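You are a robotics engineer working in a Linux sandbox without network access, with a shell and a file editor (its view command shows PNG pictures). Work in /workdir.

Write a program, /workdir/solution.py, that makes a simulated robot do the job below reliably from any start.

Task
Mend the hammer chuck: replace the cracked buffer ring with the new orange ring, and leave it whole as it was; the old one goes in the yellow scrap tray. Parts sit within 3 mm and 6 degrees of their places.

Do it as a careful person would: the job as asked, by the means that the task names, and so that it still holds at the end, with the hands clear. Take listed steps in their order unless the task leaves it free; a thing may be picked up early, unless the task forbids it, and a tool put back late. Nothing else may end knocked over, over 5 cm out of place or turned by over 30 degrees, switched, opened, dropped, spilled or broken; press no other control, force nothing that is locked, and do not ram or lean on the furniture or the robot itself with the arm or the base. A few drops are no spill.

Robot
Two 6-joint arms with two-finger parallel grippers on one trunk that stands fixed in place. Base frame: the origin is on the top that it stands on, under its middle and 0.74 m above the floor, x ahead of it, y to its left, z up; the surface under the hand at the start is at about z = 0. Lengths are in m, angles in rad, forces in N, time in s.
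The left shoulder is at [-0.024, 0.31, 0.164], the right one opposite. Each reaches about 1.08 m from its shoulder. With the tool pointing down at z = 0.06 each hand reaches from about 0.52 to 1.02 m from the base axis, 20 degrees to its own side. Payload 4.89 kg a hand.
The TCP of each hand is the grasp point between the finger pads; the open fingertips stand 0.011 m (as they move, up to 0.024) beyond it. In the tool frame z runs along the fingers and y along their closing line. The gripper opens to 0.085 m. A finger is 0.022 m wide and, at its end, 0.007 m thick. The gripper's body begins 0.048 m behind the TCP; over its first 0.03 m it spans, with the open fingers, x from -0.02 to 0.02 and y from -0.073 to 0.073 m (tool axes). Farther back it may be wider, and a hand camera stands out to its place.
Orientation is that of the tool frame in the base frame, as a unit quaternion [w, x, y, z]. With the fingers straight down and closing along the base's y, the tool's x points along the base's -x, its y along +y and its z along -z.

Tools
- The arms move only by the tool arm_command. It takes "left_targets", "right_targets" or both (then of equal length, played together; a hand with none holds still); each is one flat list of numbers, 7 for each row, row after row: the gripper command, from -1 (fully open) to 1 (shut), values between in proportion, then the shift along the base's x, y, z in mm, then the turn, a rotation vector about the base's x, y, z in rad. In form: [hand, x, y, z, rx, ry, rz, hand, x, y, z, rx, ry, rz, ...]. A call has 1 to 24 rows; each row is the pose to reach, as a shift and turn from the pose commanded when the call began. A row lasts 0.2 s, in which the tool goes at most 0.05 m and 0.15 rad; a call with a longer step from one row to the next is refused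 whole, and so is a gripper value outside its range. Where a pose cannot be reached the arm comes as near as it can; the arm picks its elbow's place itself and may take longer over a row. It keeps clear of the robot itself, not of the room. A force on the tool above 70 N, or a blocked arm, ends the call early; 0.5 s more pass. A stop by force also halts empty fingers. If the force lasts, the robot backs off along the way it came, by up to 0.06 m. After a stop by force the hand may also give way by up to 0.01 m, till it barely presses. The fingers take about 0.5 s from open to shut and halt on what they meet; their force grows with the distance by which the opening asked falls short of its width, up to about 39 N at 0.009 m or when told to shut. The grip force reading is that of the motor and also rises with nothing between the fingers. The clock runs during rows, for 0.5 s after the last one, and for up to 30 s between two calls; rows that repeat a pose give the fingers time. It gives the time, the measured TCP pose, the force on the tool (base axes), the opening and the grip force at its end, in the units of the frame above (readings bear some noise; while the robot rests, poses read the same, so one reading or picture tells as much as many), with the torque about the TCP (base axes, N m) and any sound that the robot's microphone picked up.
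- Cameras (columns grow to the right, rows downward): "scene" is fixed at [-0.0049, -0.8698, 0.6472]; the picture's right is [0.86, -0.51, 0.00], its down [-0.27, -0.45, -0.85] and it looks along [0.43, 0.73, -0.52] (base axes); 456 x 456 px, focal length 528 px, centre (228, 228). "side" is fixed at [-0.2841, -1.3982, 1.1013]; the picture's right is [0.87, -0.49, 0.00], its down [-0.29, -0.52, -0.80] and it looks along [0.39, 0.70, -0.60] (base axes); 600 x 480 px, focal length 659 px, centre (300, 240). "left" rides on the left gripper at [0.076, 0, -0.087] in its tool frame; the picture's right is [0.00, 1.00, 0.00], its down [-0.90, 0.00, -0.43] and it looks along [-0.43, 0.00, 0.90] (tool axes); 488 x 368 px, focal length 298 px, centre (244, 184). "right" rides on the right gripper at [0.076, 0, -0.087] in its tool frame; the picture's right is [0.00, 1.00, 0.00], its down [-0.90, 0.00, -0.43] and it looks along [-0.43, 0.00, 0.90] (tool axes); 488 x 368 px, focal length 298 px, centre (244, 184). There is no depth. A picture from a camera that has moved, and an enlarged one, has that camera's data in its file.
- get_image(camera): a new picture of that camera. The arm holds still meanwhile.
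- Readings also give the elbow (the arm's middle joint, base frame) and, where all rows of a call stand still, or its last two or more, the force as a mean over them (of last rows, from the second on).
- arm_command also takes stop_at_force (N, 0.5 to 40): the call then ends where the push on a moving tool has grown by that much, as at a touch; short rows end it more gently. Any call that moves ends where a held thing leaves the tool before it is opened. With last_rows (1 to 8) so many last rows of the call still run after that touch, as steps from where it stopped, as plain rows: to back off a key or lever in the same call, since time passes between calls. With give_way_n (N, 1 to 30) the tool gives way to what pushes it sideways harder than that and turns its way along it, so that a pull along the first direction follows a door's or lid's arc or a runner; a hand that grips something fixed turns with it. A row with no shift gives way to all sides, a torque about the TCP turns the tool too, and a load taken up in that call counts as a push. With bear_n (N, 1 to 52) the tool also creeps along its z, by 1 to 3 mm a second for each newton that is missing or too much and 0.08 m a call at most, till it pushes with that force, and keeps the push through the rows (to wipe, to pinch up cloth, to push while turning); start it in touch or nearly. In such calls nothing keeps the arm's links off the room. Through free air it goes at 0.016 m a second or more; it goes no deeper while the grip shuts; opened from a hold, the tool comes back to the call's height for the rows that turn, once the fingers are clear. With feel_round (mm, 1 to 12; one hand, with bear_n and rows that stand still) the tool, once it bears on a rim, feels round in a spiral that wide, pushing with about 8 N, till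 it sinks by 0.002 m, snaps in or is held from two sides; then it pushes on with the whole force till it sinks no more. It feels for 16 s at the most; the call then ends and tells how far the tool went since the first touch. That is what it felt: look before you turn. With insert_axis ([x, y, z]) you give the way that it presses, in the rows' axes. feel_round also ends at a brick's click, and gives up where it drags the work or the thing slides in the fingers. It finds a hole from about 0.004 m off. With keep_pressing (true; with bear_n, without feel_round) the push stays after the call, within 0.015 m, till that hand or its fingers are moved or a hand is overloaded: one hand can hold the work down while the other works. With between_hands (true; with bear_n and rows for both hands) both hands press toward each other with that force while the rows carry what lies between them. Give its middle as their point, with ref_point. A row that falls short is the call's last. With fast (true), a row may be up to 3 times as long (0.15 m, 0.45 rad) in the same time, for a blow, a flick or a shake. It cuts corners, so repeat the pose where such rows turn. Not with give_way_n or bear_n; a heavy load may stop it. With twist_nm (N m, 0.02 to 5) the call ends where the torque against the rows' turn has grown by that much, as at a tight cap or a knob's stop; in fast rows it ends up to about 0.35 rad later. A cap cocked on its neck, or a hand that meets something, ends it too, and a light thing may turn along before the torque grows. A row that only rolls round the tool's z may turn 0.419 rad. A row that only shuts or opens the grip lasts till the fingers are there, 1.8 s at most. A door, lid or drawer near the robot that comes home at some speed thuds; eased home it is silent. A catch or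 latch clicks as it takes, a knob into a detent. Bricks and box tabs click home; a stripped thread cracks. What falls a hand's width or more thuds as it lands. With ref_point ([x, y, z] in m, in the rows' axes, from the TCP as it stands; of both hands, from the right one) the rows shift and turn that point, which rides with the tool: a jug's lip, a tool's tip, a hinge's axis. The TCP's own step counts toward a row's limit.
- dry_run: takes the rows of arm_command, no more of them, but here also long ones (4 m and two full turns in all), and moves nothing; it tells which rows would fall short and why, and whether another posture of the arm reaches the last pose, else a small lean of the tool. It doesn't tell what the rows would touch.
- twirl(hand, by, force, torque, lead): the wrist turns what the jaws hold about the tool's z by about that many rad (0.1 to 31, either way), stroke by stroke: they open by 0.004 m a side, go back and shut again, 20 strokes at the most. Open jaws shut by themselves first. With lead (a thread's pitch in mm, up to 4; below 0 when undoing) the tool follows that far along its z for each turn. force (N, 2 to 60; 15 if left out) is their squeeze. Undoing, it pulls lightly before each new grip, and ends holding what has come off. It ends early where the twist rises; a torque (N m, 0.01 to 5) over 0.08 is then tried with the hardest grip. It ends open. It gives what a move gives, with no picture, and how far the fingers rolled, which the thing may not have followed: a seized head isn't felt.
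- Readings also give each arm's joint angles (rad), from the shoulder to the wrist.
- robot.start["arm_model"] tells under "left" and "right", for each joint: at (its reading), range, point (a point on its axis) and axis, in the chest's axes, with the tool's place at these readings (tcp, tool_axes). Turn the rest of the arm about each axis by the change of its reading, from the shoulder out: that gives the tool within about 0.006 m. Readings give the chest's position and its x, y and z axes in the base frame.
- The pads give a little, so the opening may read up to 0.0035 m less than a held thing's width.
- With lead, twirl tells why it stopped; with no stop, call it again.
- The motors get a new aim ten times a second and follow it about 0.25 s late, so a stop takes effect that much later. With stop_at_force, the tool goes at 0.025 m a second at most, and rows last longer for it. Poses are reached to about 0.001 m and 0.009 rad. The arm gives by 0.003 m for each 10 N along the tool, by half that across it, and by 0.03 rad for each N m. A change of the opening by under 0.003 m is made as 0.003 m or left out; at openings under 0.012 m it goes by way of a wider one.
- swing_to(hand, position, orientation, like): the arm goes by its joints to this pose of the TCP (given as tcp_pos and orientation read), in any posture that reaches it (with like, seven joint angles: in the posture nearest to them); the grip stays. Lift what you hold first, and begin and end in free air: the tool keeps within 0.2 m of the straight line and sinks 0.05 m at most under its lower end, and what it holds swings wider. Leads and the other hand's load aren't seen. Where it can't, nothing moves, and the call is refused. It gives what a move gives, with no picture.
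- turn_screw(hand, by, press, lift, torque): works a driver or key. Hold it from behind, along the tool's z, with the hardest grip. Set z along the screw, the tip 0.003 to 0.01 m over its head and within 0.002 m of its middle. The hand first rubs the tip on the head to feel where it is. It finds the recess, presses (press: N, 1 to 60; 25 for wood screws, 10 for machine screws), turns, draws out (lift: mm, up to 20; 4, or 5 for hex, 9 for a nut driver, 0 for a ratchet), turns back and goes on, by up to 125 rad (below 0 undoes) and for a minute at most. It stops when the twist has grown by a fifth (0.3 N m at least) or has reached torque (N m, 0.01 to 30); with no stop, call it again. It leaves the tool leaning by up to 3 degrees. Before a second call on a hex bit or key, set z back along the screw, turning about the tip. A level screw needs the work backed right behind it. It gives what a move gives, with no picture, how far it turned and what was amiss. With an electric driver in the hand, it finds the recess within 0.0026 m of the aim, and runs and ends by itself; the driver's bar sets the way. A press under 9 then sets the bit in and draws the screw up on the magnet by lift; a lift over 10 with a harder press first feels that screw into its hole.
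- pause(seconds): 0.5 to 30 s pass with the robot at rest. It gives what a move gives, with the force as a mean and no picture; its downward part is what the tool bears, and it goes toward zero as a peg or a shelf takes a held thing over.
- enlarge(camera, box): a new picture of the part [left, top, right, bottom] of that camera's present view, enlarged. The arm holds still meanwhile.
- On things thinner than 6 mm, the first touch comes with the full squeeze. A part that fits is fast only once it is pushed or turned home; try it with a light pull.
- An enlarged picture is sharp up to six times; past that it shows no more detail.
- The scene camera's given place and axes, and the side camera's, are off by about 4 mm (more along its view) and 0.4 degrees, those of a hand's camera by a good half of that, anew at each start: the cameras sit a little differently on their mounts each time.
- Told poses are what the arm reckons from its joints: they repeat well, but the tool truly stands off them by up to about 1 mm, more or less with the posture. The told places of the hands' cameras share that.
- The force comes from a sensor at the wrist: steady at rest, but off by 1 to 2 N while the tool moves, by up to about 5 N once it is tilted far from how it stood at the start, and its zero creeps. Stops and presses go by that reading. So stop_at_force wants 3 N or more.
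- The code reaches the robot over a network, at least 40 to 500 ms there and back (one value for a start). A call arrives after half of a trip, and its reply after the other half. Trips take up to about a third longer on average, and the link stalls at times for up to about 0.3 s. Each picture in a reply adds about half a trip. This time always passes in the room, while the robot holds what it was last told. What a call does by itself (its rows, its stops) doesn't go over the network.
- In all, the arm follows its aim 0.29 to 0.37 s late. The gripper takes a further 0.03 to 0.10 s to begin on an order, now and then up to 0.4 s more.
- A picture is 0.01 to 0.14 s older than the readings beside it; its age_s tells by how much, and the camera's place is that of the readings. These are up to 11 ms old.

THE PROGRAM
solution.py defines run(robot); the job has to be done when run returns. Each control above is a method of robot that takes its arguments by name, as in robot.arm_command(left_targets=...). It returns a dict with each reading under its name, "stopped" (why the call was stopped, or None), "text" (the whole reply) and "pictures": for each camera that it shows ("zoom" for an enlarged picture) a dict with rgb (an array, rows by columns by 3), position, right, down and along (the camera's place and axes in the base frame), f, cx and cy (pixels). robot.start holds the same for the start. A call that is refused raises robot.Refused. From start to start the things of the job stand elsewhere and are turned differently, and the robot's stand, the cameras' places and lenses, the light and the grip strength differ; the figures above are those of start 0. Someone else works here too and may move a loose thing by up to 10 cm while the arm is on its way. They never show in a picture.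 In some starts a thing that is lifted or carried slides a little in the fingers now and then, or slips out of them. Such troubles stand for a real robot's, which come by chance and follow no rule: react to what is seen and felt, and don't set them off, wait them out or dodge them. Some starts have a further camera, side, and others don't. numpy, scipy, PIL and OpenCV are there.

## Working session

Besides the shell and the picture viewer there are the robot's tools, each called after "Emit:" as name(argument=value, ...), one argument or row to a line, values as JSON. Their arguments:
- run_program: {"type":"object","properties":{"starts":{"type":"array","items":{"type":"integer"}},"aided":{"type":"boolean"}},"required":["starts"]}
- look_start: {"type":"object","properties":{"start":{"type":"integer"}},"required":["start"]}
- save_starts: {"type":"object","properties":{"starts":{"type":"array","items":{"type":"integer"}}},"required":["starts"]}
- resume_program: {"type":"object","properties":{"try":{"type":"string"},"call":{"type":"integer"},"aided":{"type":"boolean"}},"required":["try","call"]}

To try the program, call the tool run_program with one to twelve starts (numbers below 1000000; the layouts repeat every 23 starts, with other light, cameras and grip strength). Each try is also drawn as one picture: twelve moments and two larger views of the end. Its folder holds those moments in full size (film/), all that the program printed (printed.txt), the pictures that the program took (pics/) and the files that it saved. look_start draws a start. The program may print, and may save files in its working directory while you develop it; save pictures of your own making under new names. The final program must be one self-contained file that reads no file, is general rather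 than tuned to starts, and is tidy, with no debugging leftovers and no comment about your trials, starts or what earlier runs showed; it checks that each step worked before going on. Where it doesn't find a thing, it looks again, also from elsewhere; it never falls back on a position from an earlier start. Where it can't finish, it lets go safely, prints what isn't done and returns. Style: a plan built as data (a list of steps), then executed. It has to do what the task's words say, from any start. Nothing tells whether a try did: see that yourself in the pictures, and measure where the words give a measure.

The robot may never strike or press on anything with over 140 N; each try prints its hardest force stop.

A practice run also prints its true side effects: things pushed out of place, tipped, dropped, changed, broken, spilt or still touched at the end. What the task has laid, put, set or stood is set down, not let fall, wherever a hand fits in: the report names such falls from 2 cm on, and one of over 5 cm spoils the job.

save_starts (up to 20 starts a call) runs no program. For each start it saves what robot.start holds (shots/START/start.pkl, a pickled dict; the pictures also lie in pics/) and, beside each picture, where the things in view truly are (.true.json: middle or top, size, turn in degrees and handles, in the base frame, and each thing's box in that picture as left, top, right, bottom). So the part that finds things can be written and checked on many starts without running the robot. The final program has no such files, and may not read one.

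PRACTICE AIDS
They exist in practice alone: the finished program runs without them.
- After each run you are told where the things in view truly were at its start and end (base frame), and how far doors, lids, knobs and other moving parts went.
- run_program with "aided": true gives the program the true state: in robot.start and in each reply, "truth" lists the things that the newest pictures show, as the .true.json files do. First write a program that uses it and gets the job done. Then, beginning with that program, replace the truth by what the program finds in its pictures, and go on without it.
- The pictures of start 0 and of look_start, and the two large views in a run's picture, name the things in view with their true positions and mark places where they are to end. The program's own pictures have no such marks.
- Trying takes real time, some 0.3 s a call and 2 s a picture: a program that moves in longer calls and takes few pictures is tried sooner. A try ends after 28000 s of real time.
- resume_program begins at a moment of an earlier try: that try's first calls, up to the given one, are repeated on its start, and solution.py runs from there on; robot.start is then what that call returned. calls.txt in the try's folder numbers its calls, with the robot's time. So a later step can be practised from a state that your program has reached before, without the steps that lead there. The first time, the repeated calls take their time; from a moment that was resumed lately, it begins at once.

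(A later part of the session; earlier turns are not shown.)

```bash
cd /workdir && cat src/a_vision.py
```

```text
"""Mend the hammer chuck: swap its cracked buffer ring for the new orange one.

The chuck is a stack on an upright spindle: buffer ring, stop ring, grip sleeve, dust cap.
PLAN lists where each part has to go. Every step measures the part in the hand camera,
carries it, and looks again to see that it arrived; a part that was lost is searched for.
Lengths are in metres, but for the profiles of the parts; poses are 4 x 4 matrices.
"""
from contextlib import suppress
from dataclasses import dataclass
from functools import lru_cache
from itertools import islice

import cv2
import numpy as np
from scipy.optimize import least_squares, minimize
from scipy.spatial.transform import Rotation

PLAN = [
    ("dust cap", "bench"),
    ("grip sleeve", "bench"),
    ("stop ring", "bench"),
    ("cracked ring", "tray"),
    ("orange ring", "spindle"),
    ("stop ring", "spindle"),
    ("grip sleeve", "spindle"),
    ("dust cap", "spindle"),
]
MOVED = {name for name, _ in PLAN}


# ---------------------------------------------------------------- the things of the job

@dataclass(frozen=True)
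class Part:
    profile: tuple           # outline (radius, height) in mm, anticlockwise from the foot
    colour: tuple = None     # (middle, spread) of log(R/G), log(B/G), log(G), against the bench
    seat: float = 0.0        # height of its foot in the assembled chuck
    depth: float = 0.0       # height of the TCP over its foot when it is gripped
    grip: float = 0.0        # opening at which a soft part is held and stays round
    snug: float = 0.0        # how much narrower it is carried, where that grip is too light to trust
    push: float = 0.0        # force with which it is pressed onto its seat, or pulled off
    snaps: bool = False      # a push fit, which is heard to go home
    two_faced: bool = False  # may go on either way up
    drab: bool = False       # has the colour of shadows and clutter, so its edges must fit the better
    core: tuple = (0, 0)     # half sides in mm of the rectangle round which the profile runs

    @property
    def radius(self):
        return max(r for r, _ in self.profile) / 1000

    @property
    def height(self):
        return max(z for _, z in self.profile) / 1000


RUBBER_RING = dict(
    profile=((16.6, 0), (22.4, 0), (24, 1.8), (24, 12.2), (22.4, 14), (16.6, 14), (15.5, 12.6), (15.5, 1.4)),
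    seat=0.062, grip=0.0468, snug=0.0044, push=8, two_faced=True)
PARTS = {
    "barrel": Part(
        profile=((0, 0), (32, 0), (32, 46), (29, 50), (24, 50), (24, 61), (23, 62), (15, 62), (15, 126.5),
                 (13.5, 128), (10, 128), (9, 127), (9, 90), (0, 90))),
    "cracked ring": Part(colour=((0.22, -0.18, -0.75), (0.17, 0.17, 0.9)), depth=0.0195, **RUBBER_RING),
    "orange ring": Part(colour=((0.68, -0.44, -0.65), (0.36, 0.4, 1.2)), depth=0.0235, **RUBBER_RING),
    "stop ring": Part(
        profile=((16.3, 0), (23, 0), (23.5, 0.5), (23.5, 8.5), (23, 9), (16.3, 9), (15.5, 8.1), (15.5, 0.9)),
        colour=((0.24, -0.57, -0.4), (0.17, 0.33, 1.2)), seat=0.076, depth=0.023, push=8, two_faced=True),
    "grip sleeve": Part(
        profile=((25, 0), (29, 0), (29, 42.4), (25, 50), (16.4, 50), (15.4, 48.6), (15.4, 27.5), (25, 27.5)),
        colour=((-0.02, 0.03, -0.95), (0.13, 0.14, 0.75)), seat=0.058, depth=0.035, push=12, drab=True),
    "dust cap": Part(
        profile=((15.5, 0), (22, 0), (22, 14), (20, 21), (16, 24), (10, 24), (9, 23), (9, 20), (15.5, 20)),
        colour=((0, 0.03, -1.4), (0.14, 0.15, 0.85)), seat=0.108, depth=0.0245, grip=0.0415,
        push=28, snaps=True, drab=True),
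    "tray": Part(
        profile=((0, 0), (10, 0), (10, 30), (7, 30), (7, 4), (0, 4)), core=(50, 35),
        colour=((0.16, -1.05, -0.35), (0.16, 0.65, 1.0))),
}
ASSEMBLED = ("barrel", "cracked ring", "stop ring", "grip sleeve", "dust cap")
TRAY_FLOOR = 0.004
SPINDLE_WIDTH = 0.03
RUBBER_STIFFNESS = 1500   # N/m, of a ring that one finger pushes against the spindle


# ---------------------------------------------------------------- poses

UP = np.array([0.0, 0.0, 1.0])


def turn(vector):
    return Rotation.from_rotvec(vector).as_matrix()


def pose(position, rotation=None):
    matrix = np.eye(4)
    matrix[:3, 3] = position
    if rotation is not None:
        matrix[:3, :3] = rotation
    return matrix


def shifted(frame, shift):
    return pose(frame[:3, 3] + shift, frame[:3, :3])


def at_height(frame, height):
    return shifted(frame, UP * (height - frame[2, 3]))


def place(frame, points):
    return points @ frame[:3, :3].T + frame[:3, 3]


def unit(vectors):
    return vectors / (np.linalg.norm(vectors, axis=-1, keepdims=True) + 1e-12)


def wrap(angle):
    return (angle + np.pi) % (2 * np.pi) - np.pi


def swing(start, end):
    """The shortest turn, as a rotation vector, from one direction to another."""
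    normal = np.cross(start, end)
    return unit(normal) * np.arctan2(np.linalg.norm(normal), start @ end)


# ---------------------------------------------------------------- seeing

class Model:
    """The edges and the coloured skin of some parts; others may stand with them and hide them."""

    CELL = 0.25  # mm

    def __init__(self, names, others=()):
        foot = min(PARTS[name].seat for name in names)
        outlines = {name: np.array(PARTS[name].profile) + [0, 1000 * (PARTS[name].seat - foot)]
                    for name in names + others}
        self.core = np.array(PARTS[names[0]].core) / 1000
        self.low = min(outline[:, 1].min() for outline in outlines.values()) - 2
        solid = np.zeros((600, 200), np.uint8)
        for outline in outlines.values():
            cv2.fillPoly(solid, [np.round((outline - [0, self.low]) / self.CELL).astype(np.int32)], 1)
        self.solid = cv2.erode(solid, np.ones((3, 3), np.uint8)) > 0
        self.sides = np.vstack([np.hstack([outlines[name], np.roll(outlines[name], -1, 0)])
                                for name in names]) / 1000
        rims = [self.rim(r, z, 48) for r, z in self.sides[:, :2] if r > 0]
        self.edges, self.tangents = (np.vstack(column) for column in zip(*rims))
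        self.skins = {}
        for name in names if len(names) == 1 or not others else ():   # of a covered stack only edges count
            following = np.roll(outlines[name], -1, 0)
            middles = (outlines[name] + following)[np.linalg.norm(following - outlines[name], axis=1) > 4] / 2000
            if PARTS[name].colour and (name == names[-1] or not PARTS[name].two_faced):   # nor do covered rings
                self.skins[name] = np.vstack([self.rim(r, z, 12)[0] for r, z in middles])
        top = self.sides[:, 1].max()
        self.middle = np.array([0, 0, top / 2])
        self.size = np.hypot(self.sides[:, 0].max() + np.hypot(*self.core), top / 2)

    def rim(self, radius, height, count):
        """Points and tangents of the curve that one point of the profile sweeps."""
        angles = (np.arange(count) + 0.5) * 2 * np.pi / count
        out = np.column_stack([np.cos(angles), np.sin(angles)])
        if self.core.any():
            corners = np.sign(out[count // 8::count // 4]) * self.core
            shares = (np.arange(count // 4)[:, None] + 0.5) / (count // 4)
            spans = np.roll(corners, -1, 0) - corners
            out = np.repeat(unit(spans[:, ::-1] * [1, -1]), count // 4, 0)
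            flat = (corners[:, None] + shares * spans[:, None]).reshape(-1, 2) + radius * out
        else:
            flat = radius * out
        return (np.column_stack([flat, np.full(count, height)]),
                np.column_stack([-out[:, 1], out[:, 0], np.zeros(count)]))

    def centred(self, middle, rotation):
        return pose(middle - rotation @ self.middle, rotation)

    def lying(self, point, rotation):
        """The pose in which it rests, turned like this, with its middle over a point."""
        frame = self.centred(point, rotation)
        return shifted(frame, UP * (point[2] - place(frame, self.edges)[:, 2].min()))

    def flanks(self, eye):
        """Points and tangents of the straight lines along which round faces turn out of sight."""
        points, tangents = [np.zeros((0, 3))], [np.zeros((0, 3))]
        for r0, z0, r1, z1 in self.sides:
            if z1 - z0 < 0.005 or self.core.any():
                continue
            cosine = (r0 + (r1 - r0) * (eye[2] - z0) / (z1 - z0)) / (np.hypot(*eye[:2]) + 1e-9)
            for sign in (-1, 1) if abs(cosine) < 1 else ():
                angle = np.arctan2(eye[1], eye[0]) + sign * np.arccos(cosine)
                ends = [np.array([r * np.cos(angle), r * np.sin(angle), z]) for r, z in ((r0, z0), (r1, z1))]
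                points.append(np.linspace(*ends, int((z1 - z0) / 0.003) + 2)[1:-1])
                tangents.append(np.tile(unit(ends[1] - ends[0]), (len(points[-1]), 1)))
        return np.vstack(points), np.vstack(tangents)

    def in_sight(self, points, eye):
        rays = points[:, None] + unit(eye - points)[:, None] * np.geomspace(0.0008, 0.11, 30)[:, None]
        radius = np.linalg.norm(np.maximum(np.abs(rays[..., :2]) - self.core, 0), axis=-1)
        row = np.clip((1000 * rays[..., 2] - self.low) / self.CELL + 0.5, 0, self.solid.shape[0] - 1)
        column = np.clip(1000 * radius / self.CELL + 0.5, 0, self.solid.shape[1] - 1)
        return ~self.solid[row.astype(int), column.astype(int)].any(1)

    def outline(self, frame, camera):
        """The edges that a camera sees of the model at this pose, in the model's axes."""
        eye = place(np.linalg.inv(frame), camera)
        points, tangents = (np.vstack(pair) for pair in zip((self.edges, self.tangents), self.flanks(eye)))
        seen = self.in_sight(points, eye)
        return points[seen], tangents[seen]


model_of = lru_cache(maxsize=None)(Model)


@dataclass
class Sighting:
    frame: np.ndarray   # pose of the thing's foot
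    shape: float        # how well the picture's edges follow the model's, at most 1
    colour: float       # share of its skin that has the right colour
    eye: np.ndarray     # pose of the camera

    @property
    def score(self):
        return self.shape * self.colour


class Picture:
    def __init__(self, shot, camera=None, mount=np.eye(4), bench=None):
        self.camera = camera
        axes = np.column_stack([shot["right"], shot["down"], shot["along"]])
        self.frame = pose(shot["position"], axes) @ mount
        self.focal, self.centre = shot["f"], np.array([shot["cx"], shot["cy"]]) - 0.5
        self.log = np.log(np.asarray(shot["rgb"], np.float32) + 8)
        self.size = np.array(self.log.shape[1::-1])
        red, green, blue = cv2.split(cv2.GaussianBlur(self.log, (0, 0), 0.8))
        self.tones = np.dstack([red - green, blue - green, green])
        self.bench = self.commonest_grey() if bench is None else bench

    def commonest_grey(self):
        tones = self.tones[::4, ::4].reshape(-1, 3)
        grey = tones[(np.abs(tones[:, :2]).max(1) < 0.35) & (tones[:, 2] > np.percentile(tones[:, 2], 40))]
        return np.median(grey if len(grey) else tones, axis=0)

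    def project(self, points):
        local = (points - self.frame[:3, 3]) @ self.frame[:3, :3]
        return self.centre + self.focal * local[..., :2] / np.maximum(local[..., 2:], 1e-4)

    def scale(self, point):
        """Pixels to a metre at this point."""
        return self.focal / np.linalg.norm(point - self.frame[:3, 3])

    def sample(self, image, points):
        """Values of an image at rows of points in space; zero outside the picture."""
        pixels = np.clip(self.project(points), -9, 9999).astype(np.float32)
        return np.concatenate([cv2.remap(image, pixels[i:i + 30000], None, cv2.INTER_LINEAR)
                               for i in range(0, len(pixels), 30000)])

    def likeness(self, colour):
        distance = (((self.tones - self.bench - colour[0]) / colour[1]) ** 2).sum(-1)
        return (1 / (1 + distance ** 3)).astype(np.float32)

    def edge_field(self, blur, sharp=False):
        """Edge normals as doubled angles, of unit length or (sharp) longest on the edge's crest."""
        smooth = cv2.GaussianBlur(self.log, (0, 0), blur)
        dy, dx = (blur * slope for slope in np.gradient(smooth, axis=(0, 1)))
        xx, yy, xy = (dx * dx).sum(-1), (dy * dy).sum(-1), (dx * dy).sum(-1)
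        weight = (xx + yy + 0.02 ** 2) ** (-0.75 if sharp else -1.0)
        return np.dstack([(xx - yy) * weight, 2 * xy * weight]).astype(np.float32)

    def edge_normals(self, frame, points, tangents):
        run = unit(self.project(place(frame, points + 1e-4 * tangents)) - self.project(place(frame, points)))
        return np.column_stack([run[:, 1] ** 2 - run[:, 0] ** 2, -2 * run[:, 0] * run[:, 1]])

    def colour_share(self, model, frame, shifts):
        share = np.ones(len(shifts))
        for name, skin in model.skins.items():
            seen = skin[model.in_sight(skin, place(np.linalg.inv(frame), self.frame[:3, 3]))]
            if len(seen) >= 6:
                likeness = self.likeness(PARTS[name].colour)
                share = np.minimum(share, self.sample(likeness, place(frame, seen) + shifts[:, None]).mean(1))
        return share

    def scan(self, model, frames, shifts, count=1):
        """The likeliest poses, well apart, of a model at one of the frames plus one of the shifts."""
        step = np.linalg.norm(shifts[1] - shifts[0])
        field = self.edge_field(np.clip(0.4 * step * self.scale(frames[0][:3, 3] + shifts.mean(0)), 1, 4))
        likeness = {name: self.likeness(PARTS[name].colour) for name in list(model.skins)[-1:]}
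        found = []
        for frame in frames:
            share = np.ones(len(shifts))
            for name, image in likeness.items():
                share = self.sample(image, place(frame, model.skins[name][::5]) + shifts[:, None]).mean(1)
            likely = np.flatnonzero(share > max(0.3, 0.6 * share.max()))
            blocks = np.round(shifts[likely] / 0.04) @ [1, 1e3, 1e6]
            for block in np.unique(blocks):
                group = likely[blocks == block]
                middle = shifted(frame, shifts[group].mean(0))
                points, tangents = model.outline(middle, self.frame[:3, 3])
                if len(points):
                    edges = self.sample(field, place(frame, points) + shifts[group][:, None])
                    score = (edges * self.edge_normals(middle, points, tangents)).sum(-1).mean(1) * share[group]
                    found.append((score.max(), shifted(frame, shifts[group[score.argmax()]])))
        best = []
        for _, frame in sorted(found, key=lambda entry: -entry[0]):
            if len(best) < count and all(np.linalg.norm(frame[:3, 3] - other[:3, 3]) > 0.03 for other in best):
                best.append(frame)
        return best

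    def fit(self, model, frame, axes=(), slide=None):
        """Settle a model onto the picture's edges. It may turn about the axes, and shift
        freely or only along slide."""
        scale = self.scale(frame[:3, 3])
        spins = np.reshape(axes, (-1, 3)) / model.size / 1000
        ray = unit(place(frame, model.middle) - self.frame[:3, 3])
        ways = (np.eye(3) + 3 * np.outer(ray, ray) if slide is None else slide[None]) / 1000
        for blur in (max(1.2, 0.0007 * scale), max(0.9, 0.00025 * scale)):
            start, field = frame, self.edge_field(blur, sharp=True)
            points, tangents = model.outline(start, self.frame[:3, 3])
            if len(points) < 10:
                return Sighting(frame, 0, 0, self.frame)
            normals = self.edge_normals(start, points, tangents)

            def moved(x):
                rotation = turn(x[len(ways):] @ spins) @ start[:3, :3]
                return model.centred(place(start, model.middle) + x[:len(ways)] @ ways, rotation)

            def misfit(x):
                return 1e-4 * x @ x - (self.sample(field, place(moved(x), points)[None]) * normals).sum(-1).mean()

            freedoms = len(ways) + len(spins)
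            simplex = np.vstack([np.zeros(freedoms), np.eye(freedoms)]) * 1000 * blur / scale
            frame = moved(minimize(misfit, simplex[0], method="Nelder-Mead",
                                   options={"initial_simplex": simplex, "xatol": 0.02, "fatol": 1e-4}).x)
        shape = (self.sample(self.edge_field(blur), place(frame, points)[None]) * normals).sum(-1).mean()
        return Sighting(frame, shape, self.colour_share(model, frame, np.zeros((1, 3)))[0], self.frame)


def rests(name):
    """The attitudes in which a thing can come to rest."""
    if name == "barrel":
        return [np.eye(3)]
    if name == "tray":
        return [turn(UP * yaw) for yaw in np.arange(0, np.pi, 0.13)]
    upright = [np.eye(3)] if PARTS[name].two_faced else [np.eye(3), turn([np.pi, 0, 0])]
    yaws = np.arange(0, len(upright) * np.pi, np.pi / 10)
    return upright + [turn(UP * yaw) @ turn([0, np.pi / 2, 0]) for yaw in yaws]


def tilts(angle, count=8):
    """Turns by this angle about level axes all round."""
    return [turn(angle * np.array([np.cos(yaw), np.sin(yaw), 0])) for yaw in np.arange(count) * 2 * np.pi / count]


def lattice(reach, step):
    """Shifts on a grid that reaches so far from zero along x, y and z."""
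    lines = [np.arange(-round(r / step), round(r / step) + 1) * step for r in reach]
    return np.stack(np.meshgrid(*lines, indexing="ij"), -1).reshape(-1, 3)
```

```bash
cd /workdir && cat src/b_arm.py; cat src/z_debug.py; cat exp3.py
```

```text
class Bench:
    """A map of where the bench top has been seen to be bare."""

    CELL = 0.005

    def __init__(self):
        x, y = np.meshgrid(np.arange(-0.12, 0.68, self.CELL), np.arange(-0.9, 0.4, self.CELL), indexing="ij")
        self.points = np.dstack([x, y, 0 * x])
        self.bare = np.zeros(x.shape, np.uint8)

    def plain_in(self, picture):
        tones = picture.tones - picture.bench
        slope = np.hypot(*np.gradient(cv2.GaussianBlur(tones[..., 2], (0, 0), 1.2)))
        chroma = np.abs(cv2.blur(tones[..., :2], (5, 5))).max(-1)
        plain = (chroma < 0.075) & (tones[..., 2] > -0.6) & (slope < 0.022)
        plain = cv2.erode(plain.astype(np.float32), np.ones((3, 3)))
        return (picture.sample(plain, self.points) > 0.9).astype(np.uint8)

    def note(self, picture):
        """Add the wide plain patches of a picture; narrow ones may be paper or a thing's face."""
        disc = cv2.getStructuringElement(cv2.MORPH_ELLIPSE, (13, 13))
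        self.bare |= cv2.morphologyEx(self.plain_in(picture), cv2.MORPH_OPEN, disc, borderValue=0)

    def confirm(self, picture, spot, radius):
        """Whether a spot is still bare; the map takes the answer over."""
        inside = np.linalg.norm(self.points - spot, axis=-1) < radius
        still_bare = self.plain_in(picture)[inside].mean() > 0.97
        self.bare[inside] = still_bare
        return still_bare

    def gap_to(self, posts):
        gap = np.full(self.bare.shape, np.inf)
        for x, y, radius, _ in posts:
            gap = np.minimum(gap, np.linalg.norm(self.points - [x, y, 0], axis=-1) - radius)
        return gap

    def room(self, posts):
        """For each cell, the distance to the nearest thing or unseen place."""
        return np.minimum(cv2.distanceTransform(self.bare, cv2.DIST_L2, 5) * self.CELL, self.gap_to(posts))

    def is_open(self, point, posts):
        """Whether the bench was bare at a point, with no known thing there."""
        near = np.linalg.norm((self.points - point)[..., :2], axis=-1) < self.CELL
        return bool(self.room(posts)[near].max(initial=0) > 0)

    def strangers(self, posts):
        """Posts for whatever else may stand on the bench: the wider a patch, the taller."""
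        unknown = (self.bare == 0) & (self.gap_to(posts) > 0.02)
        tops = np.minimum(2 * cv2.distanceTransform(unknown.astype(np.uint8), cv2.DIST_L2, 5) * self.CELL, 0.15)
        cells = np.dstack([self.points[..., :2], np.full(tops.shape, 2 * self.CELL), tops])
        return cells[::3, ::3][unknown[::3, ::3]]


# ---------------------------------------------------------------- the arms

DOWN = np.diag([-1.0, 1.0, -1.0])   # fingers straight down, hand camera on the robot's side
TRAVEL_HEIGHT = 0.19                # the TCP and any held part clear the chuck
SURVEY_HEIGHT = 0.33
WIDE_OPEN = 0.085
FINGER_REACH = 0.0215               # from the TCP to the fingertips, at the width of a ring
PAD = 0.0165                        # from the TCP to where the pads meet a part
LEAN_RANGE = (-0.55, 0.85)          # about the closing line; beyond it the camera or the wrist meets things


class Trouble(Exception):
    """A step went wrong in a way that another look and another attempt may put right."""


class Slipped(Trouble):
    """The held part has left the fingers."""


class Missing(Trouble):
    """A thing was looked for from everywhere in vain."""


def attitude(yaw, lean=0.0, tilt=(0, 0, 0)):
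    return turn(tilt) @ turn(UP * yaw) @ DOWN @ turn([0, lean, 0])


def yaw_and_tilt(frame):
    tilt = swing(-UP, frame[:3, 2])
    level = turn(-tilt) @ frame[:3, :3] @ DOWN
    return np.arctan2(level[1, 0], level[0, 0]), tilt


def off_the_floor(tool, floor):
    """The tool pose, raised if need be so that no fingertip touches the floor."""
    tips = place(tool, np.array([[x, y, FINGER_REACH] for x in (-0.011, 0.011) for y in (-0.031, 0.031)]))
    return shifted(tool, UP * max(0, floor + 0.001 - tips[:, 2].min()))


def toppling(part, slant):
    """The cost of letting a part go at a slant: it rights itself, or falls on its side, or on its head."""
    safe = 0.75 * np.arctan2(part.radius, part.height / 2)
    return np.interp(abs(slant), (0, safe, safe + 0.1, 1.9, 2.0), (0, 6, 14, 14, 28))


def clearance(tools, opening, posts):
    """The least gap between the hand, at any of these poses, and posts (x, y, radius, top)."""
    half = opening / 2
    balls = np.array([(0, 0, -0.085, 0.04), (0, 0, -0.14, 0.045), (0, 0, -0.242, 0.06)] + [
        (x, side * y, z, radius) for side in (-1, 1) for x, y, z, radius in (
            (0, half + 0.001, 0.011, 0.01), (0, half + 0.008, -0.022, 0.016), (0, 0.05, -0.063, 0.024),
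            (0.076, 0.012, -0.1, 0.028))])
    centres = np.vstack([place(tool, balls[:, :3]) for tool in tools])[:, None]
    beside = np.linalg.norm(centres[..., :2] - posts[:, :2], axis=-1) - posts[:, 2]
    over = centres[..., 2] - posts[:, 3]
    gaps = np.hypot(np.maximum(beside, 0), np.maximum(over, 0)) + np.minimum(np.maximum(beside, over), 0)
    return (gaps - np.tile(balls[:, 3], len(tools))[:, None]).min(initial=1.0)


class Arm:
    WRIST, OFFSET, LINK = 0.242, 0.134, 0.1   # wrist behind the TCP, beside the arm's plane, last link
    SPAN = (0.17, 0.803)                      # from the shoulder to the end of the forearm
    PARKS = {"left": (-0.45, 0.4, 0.36), "right": (-2.5, 0.45, 0.4)}   # bearing, radius, height

    def __init__(self, robot, side):
        self.robot, self.side, self.reading = robot, side, robot.start
        self.sign = 1 if side == "right" else -1
        self.shoulder = np.add(robot.start["chest position"], robot.start["arm_model"][side]["point"][0])
        self.opening = WIDE_OPEN
        self.heard_snap = False
        self.mount = None            # how the hand camera truly sits, once that is measured
        self.headings = (-2.9, 2.9)
        self.folded = abs(wrap(self.posture(self.tool)[0] - self.heading)) > 0.5   # reaches over its back

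    @property
    def tool(self):
        w, x, y, z = self.reading[f"{self.side}_orientation"]
        return pose(self.reading[f"{self.side}_tcp_pos"], Rotation.from_quat([x, y, z, w]).as_matrix())

    @property
    def heading(self):
        return self.sign * self.reading[f"{self.side}_joint angles"][0]

    @property
    def width(self):
        return self.reading[f"{self.side}_grip_width"]

    @property
    def force(self):
        return np.array(self.reading[f"{self.side}_force"])

    def posts(self):
        """The arm's foot and its shoulder housing, which stands out to one side."""
        housing = self.shoulder + turn(UP * self.heading) @ [0, 0.14 * self.sign, 0]
        return [(*self.shoulder[:2], 0.08, 0.25), (*housing[:2], 0.07, 0.25)]

    def mind(self, chuck):
        """Keep the shoulder housing from sweeping over a chuck that stands close by."""
        x, y, _ = chuck - self.shoulder
        barred = np.arctan2(y, x) - self.sign * np.pi / 2
        if np.hypot(x, y) > 0.24:
            self.headings = (-2.9, 2.9)
        elif self.heading > barred:
            self.headings = (min(barred + 0.9, self.heading), 2.9)
        else:
            self.headings = (-2.9, max(barred - 0.9, self.heading))

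    def posture(self, frame):
        """Heading of the arm's plane, end of the forearm from the shoulder, and the wrist's radius."""
        wrist = frame[:3, 3] - self.WRIST * frame[:3, 2] - self.shoulder
        radius = np.hypot(*wrist[:2])
        heading = np.arctan2(wrist[1], wrist[0]) - self.sign * np.arcsin(self.OFFSET / max(radius, self.OFFSET))
        across = np.array([-np.sin(heading), np.cos(heading), 0])
        end = wrist - self.sign * self.OFFSET * across - self.LINK * unit(np.cross(frame[:3, 2], across))
        return heading, end, radius

    def reaches(self, frame):
        heading, end, radius = self.posture(frame)
        return (not self.folded and radius > 0.21 and end[2] > 0 and self.SPAN[0] < np.linalg.norm(end) < self.SPAN[1]
                and self.headings[0] <= heading <= self.headings[1]
                and abs(wrap(yaw_and_tilt(frame)[0] - heading)) < 2.8)

    def over(self, frame, height=TRAVEL_HEIGHT):
        """The upright pose at a height over this one, or as near to it as the arm reaches."""
        out = (frame[:3, 3] - self.shoulder) * [1, 1, 0]
        farthest = np.hypot(self.OFFSET, self.LINK + np.sqrt(
            (self.SPAN[1] - 0.002) ** 2 - (height + self.WRIST - self.shoulder[2]) ** 2))
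        position = self.shoulder + unit(out) * np.clip(np.linalg.norm(out), 0.23, farthest)
        return pose([*position[:2], height], attitude(yaw_and_tilt(frame)[0]))

    def arc(self, start, goal, step):
        """Poses from start to goal, round the shoulder and without winding the wrist up."""
        def polar(frame):
            x, y, _ = frame[:3, 3] - self.shoulder
            heading, (yaw, tilt) = self.posture(frame)[0], yaw_and_tilt(frame)
            return np.array([np.arctan2(y, x), np.hypot(x, y), frame[2, 3], heading + wrap(yaw - heading), *tilt])

        first, last = polar(start), polar(goal)
        change = last - first
        length = np.linalg.norm(change[:3] * [max(first[1], last[1]), 1, 1])
        count = int(max(length / step, (abs(change[3]) + np.linalg.norm(change[4:])) / 0.12)) + 1
        return [pose([*(self.shoulder[:2] + radius * np.array([np.cos(bearing), np.sin(bearing)])), z],
                     attitude(yaw, tilt=tilt))
                for bearing, radius, z, yaw, *tilt in np.linspace(first, last, count + 1)[1:]]

    def route(self, goal):
        """Up, across at a safe height, and down to the goal."""
        height = max(self.tool[2, 3], goal[2, 3], TRAVEL_HEIGHT)
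        corners = [self.tool, self.over(self.tool, height), self.over(goal, height), goal]
        return [frame for ends in zip(corners, corners[1:]) for frame in self.arc(*ends, 0.03)]

    def rows(self, frames):
        start, hand = self.tool, np.clip(1 - 2 * self.opening / WIDE_OPEN, -1, 1)
        values, twist = [], np.zeros(3)
        for frame in frames:
            short = Rotation.from_matrix(frame[:3, :3] @ start[:3, :3].T).as_rotvec()
            twist = min(short, short - 2 * np.pi * unit(short), key=lambda way: np.linalg.norm(way - twist))
            values += [hand, *(1000 * (frame[:3, 3] - start[:3, 3])), *twist]
        return {f"{self.side}_targets": [float(value) for value in values]}

    def can_go(self, goal, then=()):
        """Whether the robot itself finds the way to a goal, and the poses after it, within reach."""
        route = self.route(goal)
        frames = route[::-(len(route) // 16 + 1)][::-1] + list(then)
        try:
            return "fall short" not in self.robot.dry_run(**self.rows(frames))["text"]
        except self.robot.Refused:
            return False

    def follow(self, frames, **options):
        """Move through the poses; tells whether a touch ended the move."""
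        for first in range(0, len(frames), 22):
            leg = frames[first:first + 22]
            try:
                self.reading = self.robot.arm_command(**self.rows(leg + leg[-1:]), **options)
            except self.robot.Refused as refusal:
                raise Trouble(f"the move was refused: {refusal}") from refusal
            self.heard_snap |= any(line.startswith("heard") and "snap" in line
                                   for line in self.reading["text"].splitlines())
            reason = self.reading["stopped"]
            if reason and "left the tool" in reason:
                raise Slipped("it slipped out of the fingers")
            if reason and ("feel_round" in options or "stop_at_force" in options and "force" in reason):
                return True
            if reason:
                raise Trouble(reason)
        return False

    def glide(self, goal, step=0.015):
        self.follow(self.arc(self.tool, goal, step))

    def feel(self, goal, force, step=0.004):
        """Move slowly; tells whether a touch of this force came before the goal."""
        step = max(step, np.linalg.norm(goal[:3, 3] - self.tool[:3, 3]) / 20)
        return self.follow(self.arc(self.tool, goal, step), stop_at_force=force)

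    def travel(self, goal):
        self.follow(self.route(goal))
        if np.linalg.norm(self.tool[:3, 3] - goal[:3, 3]) > 0.01:
            raise Trouble(f"the {self.side} arm fell short")

    def rise(self, height=TRAVEL_HEIGHT):
        """Straight up for as far as the arm reaches, then upright to this height."""
        lifts = np.arange(height - self.tool[2, 3], 0, -0.01)
        lifted = [frame for frame in (shifted(self.tool, UP * lift) for lift in lifts) if self.reaches(frame)]
        for goal in lifted[:1] + [self.over(self.tool, max(height, self.tool[2, 3]))]:
            if not np.allclose(goal, self.tool, atol=0.005):
                self.glide(goal, 0.01)

    def jaws(self, opening):
        self.opening = opening
        with suppress(Slipped):   # a soft part that gives way can read as a lost one
            self.follow([self.tool] * 2)

    def park(self):
        """Get out of the other arm's way."""
        if not self.folded:
            bearing, radius, height = self.PARKS[self.side]
            aside = self.sign * np.arcsin(self.OFFSET / radius)
            bearing = np.clip(bearing - aside, *self.headings) + aside
            position = self.shoulder + turn(UP * bearing) @ [radius, 0, 0]
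            self.travel(pose([*position[:2], height], attitude(bearing)))


# ======== development harness (not part of the final program)
import time as _time, traceback as _tb, pickle as _pk
_LOG=open('log.txt','w'); _PICS=[]; _T={}
_TN={'barrel':'hammer nose barrel','dust cap':'black dust cap','grip sleeve':'grey grip sleeve','stop ring':'bronze stop ring','cracked ring':'cracked buffer ring','orange ring':'orange ring','tray':'yellow scrap tray'}
def _log(*a): _LOG.write(' '.join(str(x) for x in a)+'\n'); _LOG.flush()
def _f(v,k=1000): return '('+' '.join('%.1f'%(k*x) for x in v)+')'
class _Spy:
    def __init__(s,r): s._r=r; s.start=r.start; s.Refused=r.Refused; s.n=0; s.clock=0
    def __getattr__(s,n):
        f=getattr(s._r,n)
        def g(**k):
            r=f(**k); s.n+=1; s.clock=r.get('clock',s.clock)
            for t in r.get('truth',[]): _T[t['name']]=t
            if n=='arm_command':
                h='left' if 'left_targets' in k else 'right'; heard=[l for l in r['text'].split('\n') if l.startswith('heard') or 'felt' in l or 'short' in l]
                _log('   #%d t%.0f'%(s.n,s.clock),h[0],_f(r[h+'_tcp_pos']),'F',r[h+'_force'],'w%.1f gf%.1f'%(1000*r[h+'_grip_width'],r[h+'_grip_force']),{a:b for a,b in k.items() if 'targ' not in a} or '',(r['stopped'] or '')[:90],heard or '')
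            if n=='dry_run' and 'short' in r['text']: _log('   dry',r['text'][:200].replace('\n',' '))
            if n in('get_image','enlarge'): _log('   #%d'%s.n,n,k.get('camera'))
            return r
        return g
def _wrap(cls,name,show):
    f=getattr(cls,name)
    def g(self,*a,**k):
        t=_time.process_time()
        try: r=f(self,*a,**k)
        except Trouble as e:
            _log(name,[x for x in a if isinstance(x,str)],'TROUBLE',e); raise
        _log(name,[x for x in a if isinstance(x,str)],show(self,a,r),'%.1fs'%(_time.process_time()-t)); return r
    setattr(cls,name,g)
def _err(job,n):
    t=_T.get(_TN[n])
    if n not in job.where: return 'unknown'
    m=place(job.where[n],model_of((n,)).middle)
    return _f(m)+' az%.2f'%job.where[n][2,2]+(' ERR'+_f(m-t['centre'])+' tilt%s'%t['tilt'] if t and 'centre' in t else '')
_wrap(Picture,'fit',lambda s,a,r:'%s shape %.2f col %.2f az%.3f'%(_f(r.frame[:3,3]),r.shape,r.colour,r.frame[2,2]))
for _n in('spot','spot_on_spindle','search'): _wrap(Job,_n,lambda s,a,r:'%s %s %s'%(r,_err(s,a[0]),len(s.stack)))
_wrap(Job,'look_in_hand',lambda s,a,r:'%s hold %s lean %.1f w%.1f'%(s.held,_f(s.hold[:3,3]),np.degrees(s.upright_lean()),1000*s.arm.width)+(' ERR'+_f(s.arm.tool[:3,:3].T@(place(s.arm.tool@s.hold,s.model(s.held).middle)-_T[_TN[s.held]]['centre']))+' tilt%s'%_T[_TN[s.held]]['tilt'] if _TN[s.held] in _T else ''))
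_wrap(Job,'calibrate',lambda s,a,r:_f(s.arm.mount[:3,3])+_f(Rotation.from_matrix(s.arm.mount[:3,:3]).as_rotvec()))
_wrap(Job,'choose',lambda s,a,r:'%s yaw %.2f tilt %s'%(_f(r[1][2][:3,3]),yaw_and_tilt(r[1][2])[0],_f(yaw_and_tilt(r[1][2])[1],57.3)))
_wrap(Bench,'confirm',lambda s,a,r:r)
for _n in('bring','pick','work_over','take_over','slide_on','discard','set_aside'): _wrap(Job,_n,lambda s,a,r:(r,s.arm.side))
_fin=Job.finish
def _finish(s):
    _fin(s); cv2.imwrite('bench.png',255*s.bench.bare[::-1,::-1])
Job.finish=_finish
_run=run
def run(robot):
    spy=_Spy(robot)
    for t in robot.start.get('truth',[]): _T[t['name']]=t
    try: _run(spy)
    except Exception:
        _log(_tb.format_exc()); print(_tb.format_exc()[-700:])
    print('calls',spy.n,'clock',spy.clock,'cpu %.0f'%_time.process_time())
import pickle
def mkjob(robot,start,side):
    spy=_Spy(robot); now=robot.start
    spy.start=pickle.load(open('/workdir/shots/%d/start.pkl'%start,'rb'))
    job=Job(spy)
    for a in job.arms: a.reading=now
    job.arm=[a for a in job.arms if a.side==side][0]; job.parked=[a for a in job.arms if a is not job.arm]
    job.arm.opening=job.arm.width
    return job
def run(robot):
    job=mkjob(robot,68,'left')
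    job.stack=['barrel','cracked ring','stop ring']; job.record('barrel',pose([.425,-.115,0]))
    job.record('dust cap',pose([.319,-.186,0])); job.record('orange ring',pose([.265,-.407,0])); job.record('tray',pose([.428,-.333,0],turn(UP*np.radians(147))))
    job.record('grip sleeve',pose([.3,-.05,0.1]))
    list(islice(job.lookouts(),3)); job.calibrate('barrel')
    try:
        job.locate('grip sleeve')
        job.bring('grip sleeve','bench')
    except Trouble as t: print('STOP',t)
    job.finish(); print(job.robot.n,job.robot.clock)
```

```bash
cd /workdir && awk 'length>120 {print FILENAME": "FNR}' src/[abc]*.py; grep -v "dry\|^fit\|enlarge\|get_image" runs/046_start68/log.txt | cut -c1-170 | head -120; cat off.py pic.py
```

```text
   #2 t134 l (340.0 -111.0 330.0) F [-0.6, 0.3, 0.9] w70.8 gf0.0   
   #3 t137 l (360.3 -119.6 329.9) F [-0.9, 0.0, 1.0] w70.8 gf0.1   
   #6 t140 l (359.4 -299.7 329.9) F [-1.3, 0.3, -0.4] w70.8 gf0.0   
   #9 t142 l (308.3 -341.3 330.6) F [-0.8, 0.7, 0.4] w70.8 gf0.1   
   #12 t147 l (425.7 -115.2 189.6) F [-1.7, -0.1, 0.0] w70.8 gf0.1   
   #16 t150 l (396.0 -155.5 190.5) F [-1.1, 1.2, 0.4] w70.8 gf0.2   
   #20 t154 l (424.7 -115.0 189.9) F [-0.9, -0.3, 0.1] w70.8 gf0.1   
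   #24 t160 l (461.5 -115.3 189.3) F [-1.2, 0.5, -0.2] w70.8 gf0.1   
   #25 t162 l (474.7 -113.7 190.8) F [-1.4, 0.2, 0.1] w70.8 gf0.0   
   #29 t166 l (425.3 -115.7 190.2) F [-0.5, 0.4, 0.3] w70.8 gf0.0   
calibrate ['barrel'] (-1.1 0.6 0.7)(-0.9 -0.1 -1.3) 1.1s
spot ['grip sleeve'] False (300.0 -50.0 125.0) az1.00 ERR(296.0 131.0 96.0) tilt90 3 6.6s
take_over [] (None, 'left') 0.0s
   #37 t210 l (425.0 -114.8 189.7) F [-1.4, 0.0, 0.0] w70.8 gf0.1   
spot_on_spindle ['grip sleeve'] False (300.0 -50.0 125.0) az1.00 ERR(296.0 131.0 96.0) tilt90 3 0.6s
take_over [] (None, 'left') 0.0s
   #47 t272 l (1.1 -201.0 329.8) F [-1.5, 0.4, -0.3] w70.8 gf0.0   
spot ['grip sleeve'] True (3.5 -179.3 28.9) az0.00 ERR(-0.5 1.7 -0.1) tilt90 3 5.3s
search ['grip sleeve'] None (3.5 -179.3 28.9) az0.00 ERR(-0.5 1.7 -0.1) tilt90 3 35.2s
take_over [] (None, 'left') 0.0s
   #50 t279 l (1.2 -201.0 329.9) F [-1.6, 0.5, -0.3] w70.8 gf0.2   
choose ['grip sleeve'] (3.5 -179.3 45.4) yaw -1.13 tilt (0.0 -0.0 0.0) 0.1s
   #56 t282 l (3.2 -179.3 189.9) F [-1.2, 0.8, 0.5] w70.8 gf0.0   
spot ['grip sleeve'] True (3.3 -179.9 28.9) az0.00 ERR(-0.7 1.1 -0.1) tilt90 3 8.4s
   #59 t295 l (3.2 -179.7 95.2) F [-1.5, -0.4, 0.8] w70.8 gf0.0 {'stop_at_force': 7}  
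spot ['grip sleeve'] False (3.3 -179.9 28.9) az0.00 ERR(-0.7 1.1 -0.1) tilt90 3 8.1s
pick ['grip sleeve'] TROUBLE it is no longer under the hand
   #65 t332 l (3.4 -179.6 190.5) F [-0.1, 0.6, -0.2] w70.8 gf0.1   
spot ['grip sleeve'] False (3.3 -179.9 28.9) az0.00 ERR(-0.7 1.1 -0.1) tilt90 3 6.9s
take_over [] (None, 'left') 0.0s
   #71 t366 l (3.4 -179.5 190.4) F [-0.1, 0.2, -0.2] w70.8 gf0.1   
choose ['grip sleeve'] (3.3 -179.8 45.5) yaw -1.13 tilt (0.0 -0.0 0.0) 0.1s
   #77 t368 l (2.7 -180.4 190.1) F [-0.2, 0.2, -0.3] w70.8 gf0.1   
spot ['grip sleeve'] True (3.4 -179.6 28.9) az0.00 ERR(-0.6 1.4 -0.1) tilt90 3 9.0s
choose ['grip sleeve'] (3.4 -179.6 45.4) yaw -1.13 tilt (0.0 -0.0 0.0) 0.1s
   #85 t379 l (3.9 -180.2 190.2) F [-0.2, 0.5, 0.2] w70.8 gf0.0   
spot ['grip sleeve'] False (3.4 -179.6 28.9) az0.00 ERR(-0.6 1.4 -0.1) tilt90 3 9.1s
pick ['grip sleeve'] TROUBLE the grip sleeve is not where it was
spot ['grip sleeve'] True (3.3 -179.6 29.1) az0.00 ERR(-0.7 1.4 0.1) tilt90 3 8.2s
take_over [] (None, 'left') 0.0s
   #93 t430 l (3.9 -180.2 190.2) F [-0.5, 0.3, 0.1] w70.8 gf0.1   
choose ['grip sleeve'] (3.3 -179.6 45.6) yaw -1.13 tilt (0.0 -0.0 0.0) 0.1s
   #99 t432 l (3.4 -178.8 190.1) F [-0.4, 0.6, 0.1] w70.8 gf0.0   
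spot ['grip sleeve'] True (3.2 -179.8 28.9) az0.00 ERR(-0.8 1.2 -0.1) tilt90 3 8.9s
choose ['grip sleeve'] (3.2 -179.8 45.4) yaw -1.13 tilt (0.0 -0.0 0.0) 0.1s
   #107 t443 l (3.2 -179.7 189.3) F [-0.1, 0.0, 0.1] w70.8 gf0.0   
spot ['grip sleeve'] False (3.2 -179.8 28.9) az0.00 ERR(-0.8 1.2 -0.1) tilt90 3 8.4s
choose ['grip sleeve'] (3.5 -179.5 45.6) yaw -1.13 tilt (0.0 -0.0 0.0) 0.1s
   #118 t485 l (3.0 -179.9 190.4) F [-0.2, 0.5, -0.3] w70.8 gf0.1   
spot ['grip sleeve'] False (3.5 -179.5 29.1) az0.00 ERR(-0.5 1.5 0.1) tilt90 3 8.6s
choose ['grip sleeve'] (3.5 -179.8 45.4) yaw -1.14 tilt (0.0 -0.0 0.0) 0.1s
   #129 t527 l (4.3 -179.7 190.3) F [-0.5, 1.0, 0.0] w70.8 gf0.1   
spot ['grip sleeve'] False (3.5 -179.8 28.9) az0.00 ERR(-0.5 1.2 -0.1) tilt90 3 9.3s
   #135 t564 l (3.0 -179.3 95.3) F [-0.9, 1.1, -0.2] w70.8 gf0.0 {'stop_at_force': 7}  
spot ['grip sleeve'] False (3.3 -179.7 28.9) az0.00 ERR(-0.7 1.3 -0.1) tilt90 3 8.5s
pick ['grip sleeve'] TROUBLE it is no longer under the hand
   #141 t602 l (2.7 -179.4 189.6) F [-0.4, 0.2, -0.3] w70.8 gf0.1   
spot ['grip sleeve'] True (3.3 -179.5 28.9) az0.00 ERR(-0.7 1.5 -0.1) tilt90 3 0.8s
take_over [] (None, 'left') 0.0s
   #144 t605 l (2.7 -179.4 189.4) F [-0.2, 0.0, -0.1] w70.8 gf0.0   
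choose ['grip sleeve'] (6.2 -185.8 43.9) yaw -1.13 tilt (22.3 10.4 -0.0) 0.1s
   #150 t606 l (6.0 -186.1 190.1) F [-1.6, 0.4, 0.4] w70.8 gf0.1   
spot ['grip sleeve'] True (3.4 -179.7 28.9) az0.00 ERR(-0.6 1.3 -0.1) tilt90 3 8.9s
   #153 t620 l (6.6 -186.0 93.9) F [-0.1, 0.5, 0.3] w70.8 gf0.1 {'stop_at_force': 7}  
spot ['grip sleeve'] True (3.2 -179.6 28.9) az0.00 ERR(-0.8 1.4 -0.1) tilt90 3 0.6s
   #156 t622 l (5.8 -185.8 94.1) F [-0.5, 0.2, 0.5] w70.8 gf0.2   
   #157 t626 l (6.8 -185.4 43.8) F [-0.5, 0.1, -0.2] w70.8 gf0.1 {'stop_at_force': 7}  
   #158 t628 l (6.6 -185.5 44.0) F [-0.6, 0.0, 0.0] w57.6 gf20.7   
   #159 t632 l (6.4 -185.6 189.8) F [-1.0, 0.2, -0.8] w57.6 gf20.7   
   #160 t634 l (6.6 -185.2 190.4) F [-0.6, 0.1, -0.4] w57.6 gf20.9   
look_in_hand [] grip sleeve hold (-23.6 0.2 7.2) lean 115.2 w57.6 ERR(0.0 0.3 1.4) tilt115 0.7s
pick ['grip sleeve'] (None, 'left') 10.3s
choose ['grip sleeve'] (305.5 -56.7 50.5) yaw -1.13 tilt (7.8 3.7 -0.0) 0.2s
   #164 t638 l (283.4 -125.9 189.9) F [-1.0, -0.2, 0.0] w0.0 gf15.6  stopped in row 12 (left hand): the held thing left the tool; the commanded pose is now the ['heard: t
set_aside [] TROUBLE it slipped out of the fingers
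   #165 t639 l (283.3 -125.9 189.9) F [-0.7, 0.3, -0.1] w0.0 gf15.2   
   #166 t640 l (283.3 -125.9 189.9) F [-0.9, 0.3, 0.1] w70.8 gf0.0   
spot ['grip sleeve'] False (284.0 -126.6 172.1) az-0.42 ERR(78.0 -67.6 147.1) tilt180 3 4.1s
take_over [] (None, 'left') 0.0s
   #172 t670 l (425.3 -114.2 189.7) F [-1.0, 0.6, 0.1] w70.8 gf0.2   
spot_on_spindle ['grip sleeve'] False (284.0 -126.6 172.1) az-0.42 ERR(78.0 -67.6 147.1) tilt180 3 0.7s
take_over [] (None, 'left') 0.0s
   #182 t710 l (201.2 -83.5 329.9) F [-0.5, 1.3, 0.6] w70.8 gf0.1   
spot ['grip sleeve'] True (205.4 -57.5 25.0) az-1.00 ERR(-0.6 1.5 0.0) tilt180 3 0.5s
search ['grip sleeve'] None (205.4 -57.5 25.0) az-1.00 ERR(-0.6 1.5 0.0) tilt180 3 8.7s
take_over [] (None, 'left') 0.0s
   #185 t712 l (201.2 -83.5 329.9) F [-0.4, 1.1, 0.4] w70.8 gf0.1   
choose ['grip sleeve'] (201.1 -50.0 39.1) yaw -1.05 tilt (-27.3 -15.8 0.0) 0.1s
   #187 t714 l (200.7 -50.0 190.4) F [-0.7, 0.6, 0.2] w70.8 gf0.0   
spot ['grip sleeve'] True (205.6 -57.5 25.0) az-1.00 ERR(-0.4 1.5 0.0) tilt180 3 0.6s
   #190 t720 l (201.1 -49.2 89.4) F [-0.6, 2.0, 1.5] w70.8 gf0.0 {'stop_at_force': 7}  
spot ['grip sleeve'] True (205.5 -57.1 25.0) az-1.00 ERR(-0.5 1.9 0.0) tilt180 3 6.9s
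   #193 t728 l (201.5 -50.6 88.3) F [-0.9, 1.8, 1.8] w70.8 gf0.1   
   #194 t732 l (200.8 -49.0 39.9) F [-0.6, 1.9, 1.5] w70.8 gf0.2 {'stop_at_force': 7}  
   #195 t734 l (200.8 -49.0 40.2) F [-0.8, 1.7, 1.4] w58.1 gf20.6   
   #196 t738 l (200.5 -48.9 189.6) F [-0.8, 0.8, 0.7] w58.1 gf21.0   
   #197 t740 l (200.7 -48.7 190.0) F [-0.2, 0.3, -0.1] w58.1 gf20.9   
look_in_hand [] grip sleeve hold (-15.1 0.5 -0.7) lean 147.4 w58.1 ERR(0.2 0.1 2.3) tilt149 0.6s
pick ['grip sleeve'] (None, 'left') 8.4s
choose ['grip sleeve'] (304.4 -67.1 49.2) yaw -1.57 tilt (40.7 0.0 -0.0) 0.1s
   #201 t743 l (305.1 -117.6 190.1) F [-0.8, 0.2, 0.1] w58.1 gf20.6   
confirm [] True 0.0s
   #203 t744 l (304.4 -67.1 189.8) F [-0.6, 0.4, 0.2] w58.1 gf20.9   
   #204 t749 l (304.5 -67.3 98.8) F [-0.6, -0.1, 0.3] w58.1 gf20.4 {'stop_at_force': 8}  
   #205 t754 l (304.5 -67.3 48.5) F [-0.7, 0.3, 1.2] w58.1 gf21.1 {'stop_at_force': 4} stopped in row 21 (left hand): the force on the tool changed by as much as was aske
   #206 t755 l (304.5 -67.3 48.5) F [-0.9, 0.9, 1.0] w70.4 gf0.1   
   #207 t759 l (303.8 -67.0 190.0) F [-0.1, -0.1, 0.4] w70.4 gf0.1   
   #208 t761 l (305.0 -67.3 190.2) F [-0.6, 0.7, 0.1] w70.4 gf0.1   
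set_aside [] (None, 'left') 0.2s
spot ['grip sleeve'] True (310.6 -74.4 28.9) az0.00 ERR(-0.4 1.6 -0.1) tilt90 3 8.4s
take_over [] (None, 'left') 0.0s
   #211 t771 l (305.1 -67.2 190.2) F [-0.7, 0.6, 0.2] w73.3 gf0.0   
choose ['grip sleeve'] (310.5 -65.8 43.0) yaw -1.56 tilt (-31.5 -0.3 0.0) 0.1s
   #213 t773 l (311.0 -65.7 190.2) F [-1.0, 1.3, 0.3] w73.3 gf0.0   
spot ['grip sleeve'] True (310.5 -74.6 28.9) az0.00 ERR(-0.5 1.4 -0.1) tilt90 3 0.8s
   #216 t779 l (309.5 -66.3 93.2) F [-0.2, 1.7, 1.4] w73.3 gf0.1 {'stop_at_force': 7}  
spot ['grip sleeve'] True (310.6 -75.3 28.9) az0.00 ERR(-0.4 0.7 -0.1) tilt90 3 0.8s
   #219 t781 l (310.4 -66.6 92.3) F [0.0, 1.1, 0.9] w73.3 gf0.1   
   #220 t785 l (310.6 -66.4 43.1) F [-0.3, 0.9, 1.5] w73.3 gf0.1 {'stop_at_force': 7}  
   #221 t786 l (310.7 -66.4 43.3) F [-0.3, 1.0, 1.5] w58.1 gf21.7   
import json,glob,numpy as np
from PIL import Image,ImageDraw
exec(open('/workdir/clean.py').read())
def load(f,bench=None):
    j=json.load(open(f[:-4]+'.json')); j['rgb']=np.array(Image.open(f).convert('RGB'))
    return Picture(j,f.split('_')[-1][:-4],bench=bench)
def pairs(d):
    fs=sorted(glob.glob(d+'/pics/*.png')); full=None
    for f in fs:
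        if 'zoom' in f: yield full,f
        else: full=f
def sheet(fs,n=4):
    S=1200//n; M=Image.new('RGB',(1200,S*((len(fs)+n-1)//n)))
    for k,f in enumerate(fs):
        i=Image.open(f).convert('RGB'); i.thumbnail((S,S)); M.paste(i,(k%n*S,k//n*S)); ImageDraw.Draw(M).text((k%n*S+3,k//n*S+3),f[9:],fill=(255,0,255))
    M.save('/workdir/m.png')
import re,glob,sys,subprocess
def picmap(d):
    calls=[int(m.group(1)) for l in open(d+'/log.txt') for m in [re.match(r'\s+#(\d+) (get_image|enlarge)',l)] if m]
    files=sorted(f for f in glob.glob(d+'/pics/*.png') if not f.split('/')[-1].startswith('000'))
    return dict(zip(calls,files))
if __name__=='__main__':
    fs=[]
    for a in sys.argv[2:]:
        if not a.isdigit(): m=picmap('runs/'+a)
        else: fs.append(m[int(a)])
    from PIL import Image,ImageDraw
    n=int(sys.argv[1]); S=1200//n
    ims=[Image.open(f).convert('RGB') for f in fs]
    ims=[i.resize((int(i.width*S/max(i.size)),int(i.height*S/max(i.size)))) for i in ims]
    h=max(i.height for i in ims)
    M=Image.new('RGB',(S*n,h*((len(ims)+n-1)//n)))
    for k,(i,f) in enumerate(zip(ims,fs)):
        M.paste(i,((k%n)*S,(k//n)*h)); ImageDraw.Draw(M).text(((k%n)*S+3,(k//n)*h+3),f[5:],fill=(255,0,255))
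    M.save('/workdir/m.png')
```

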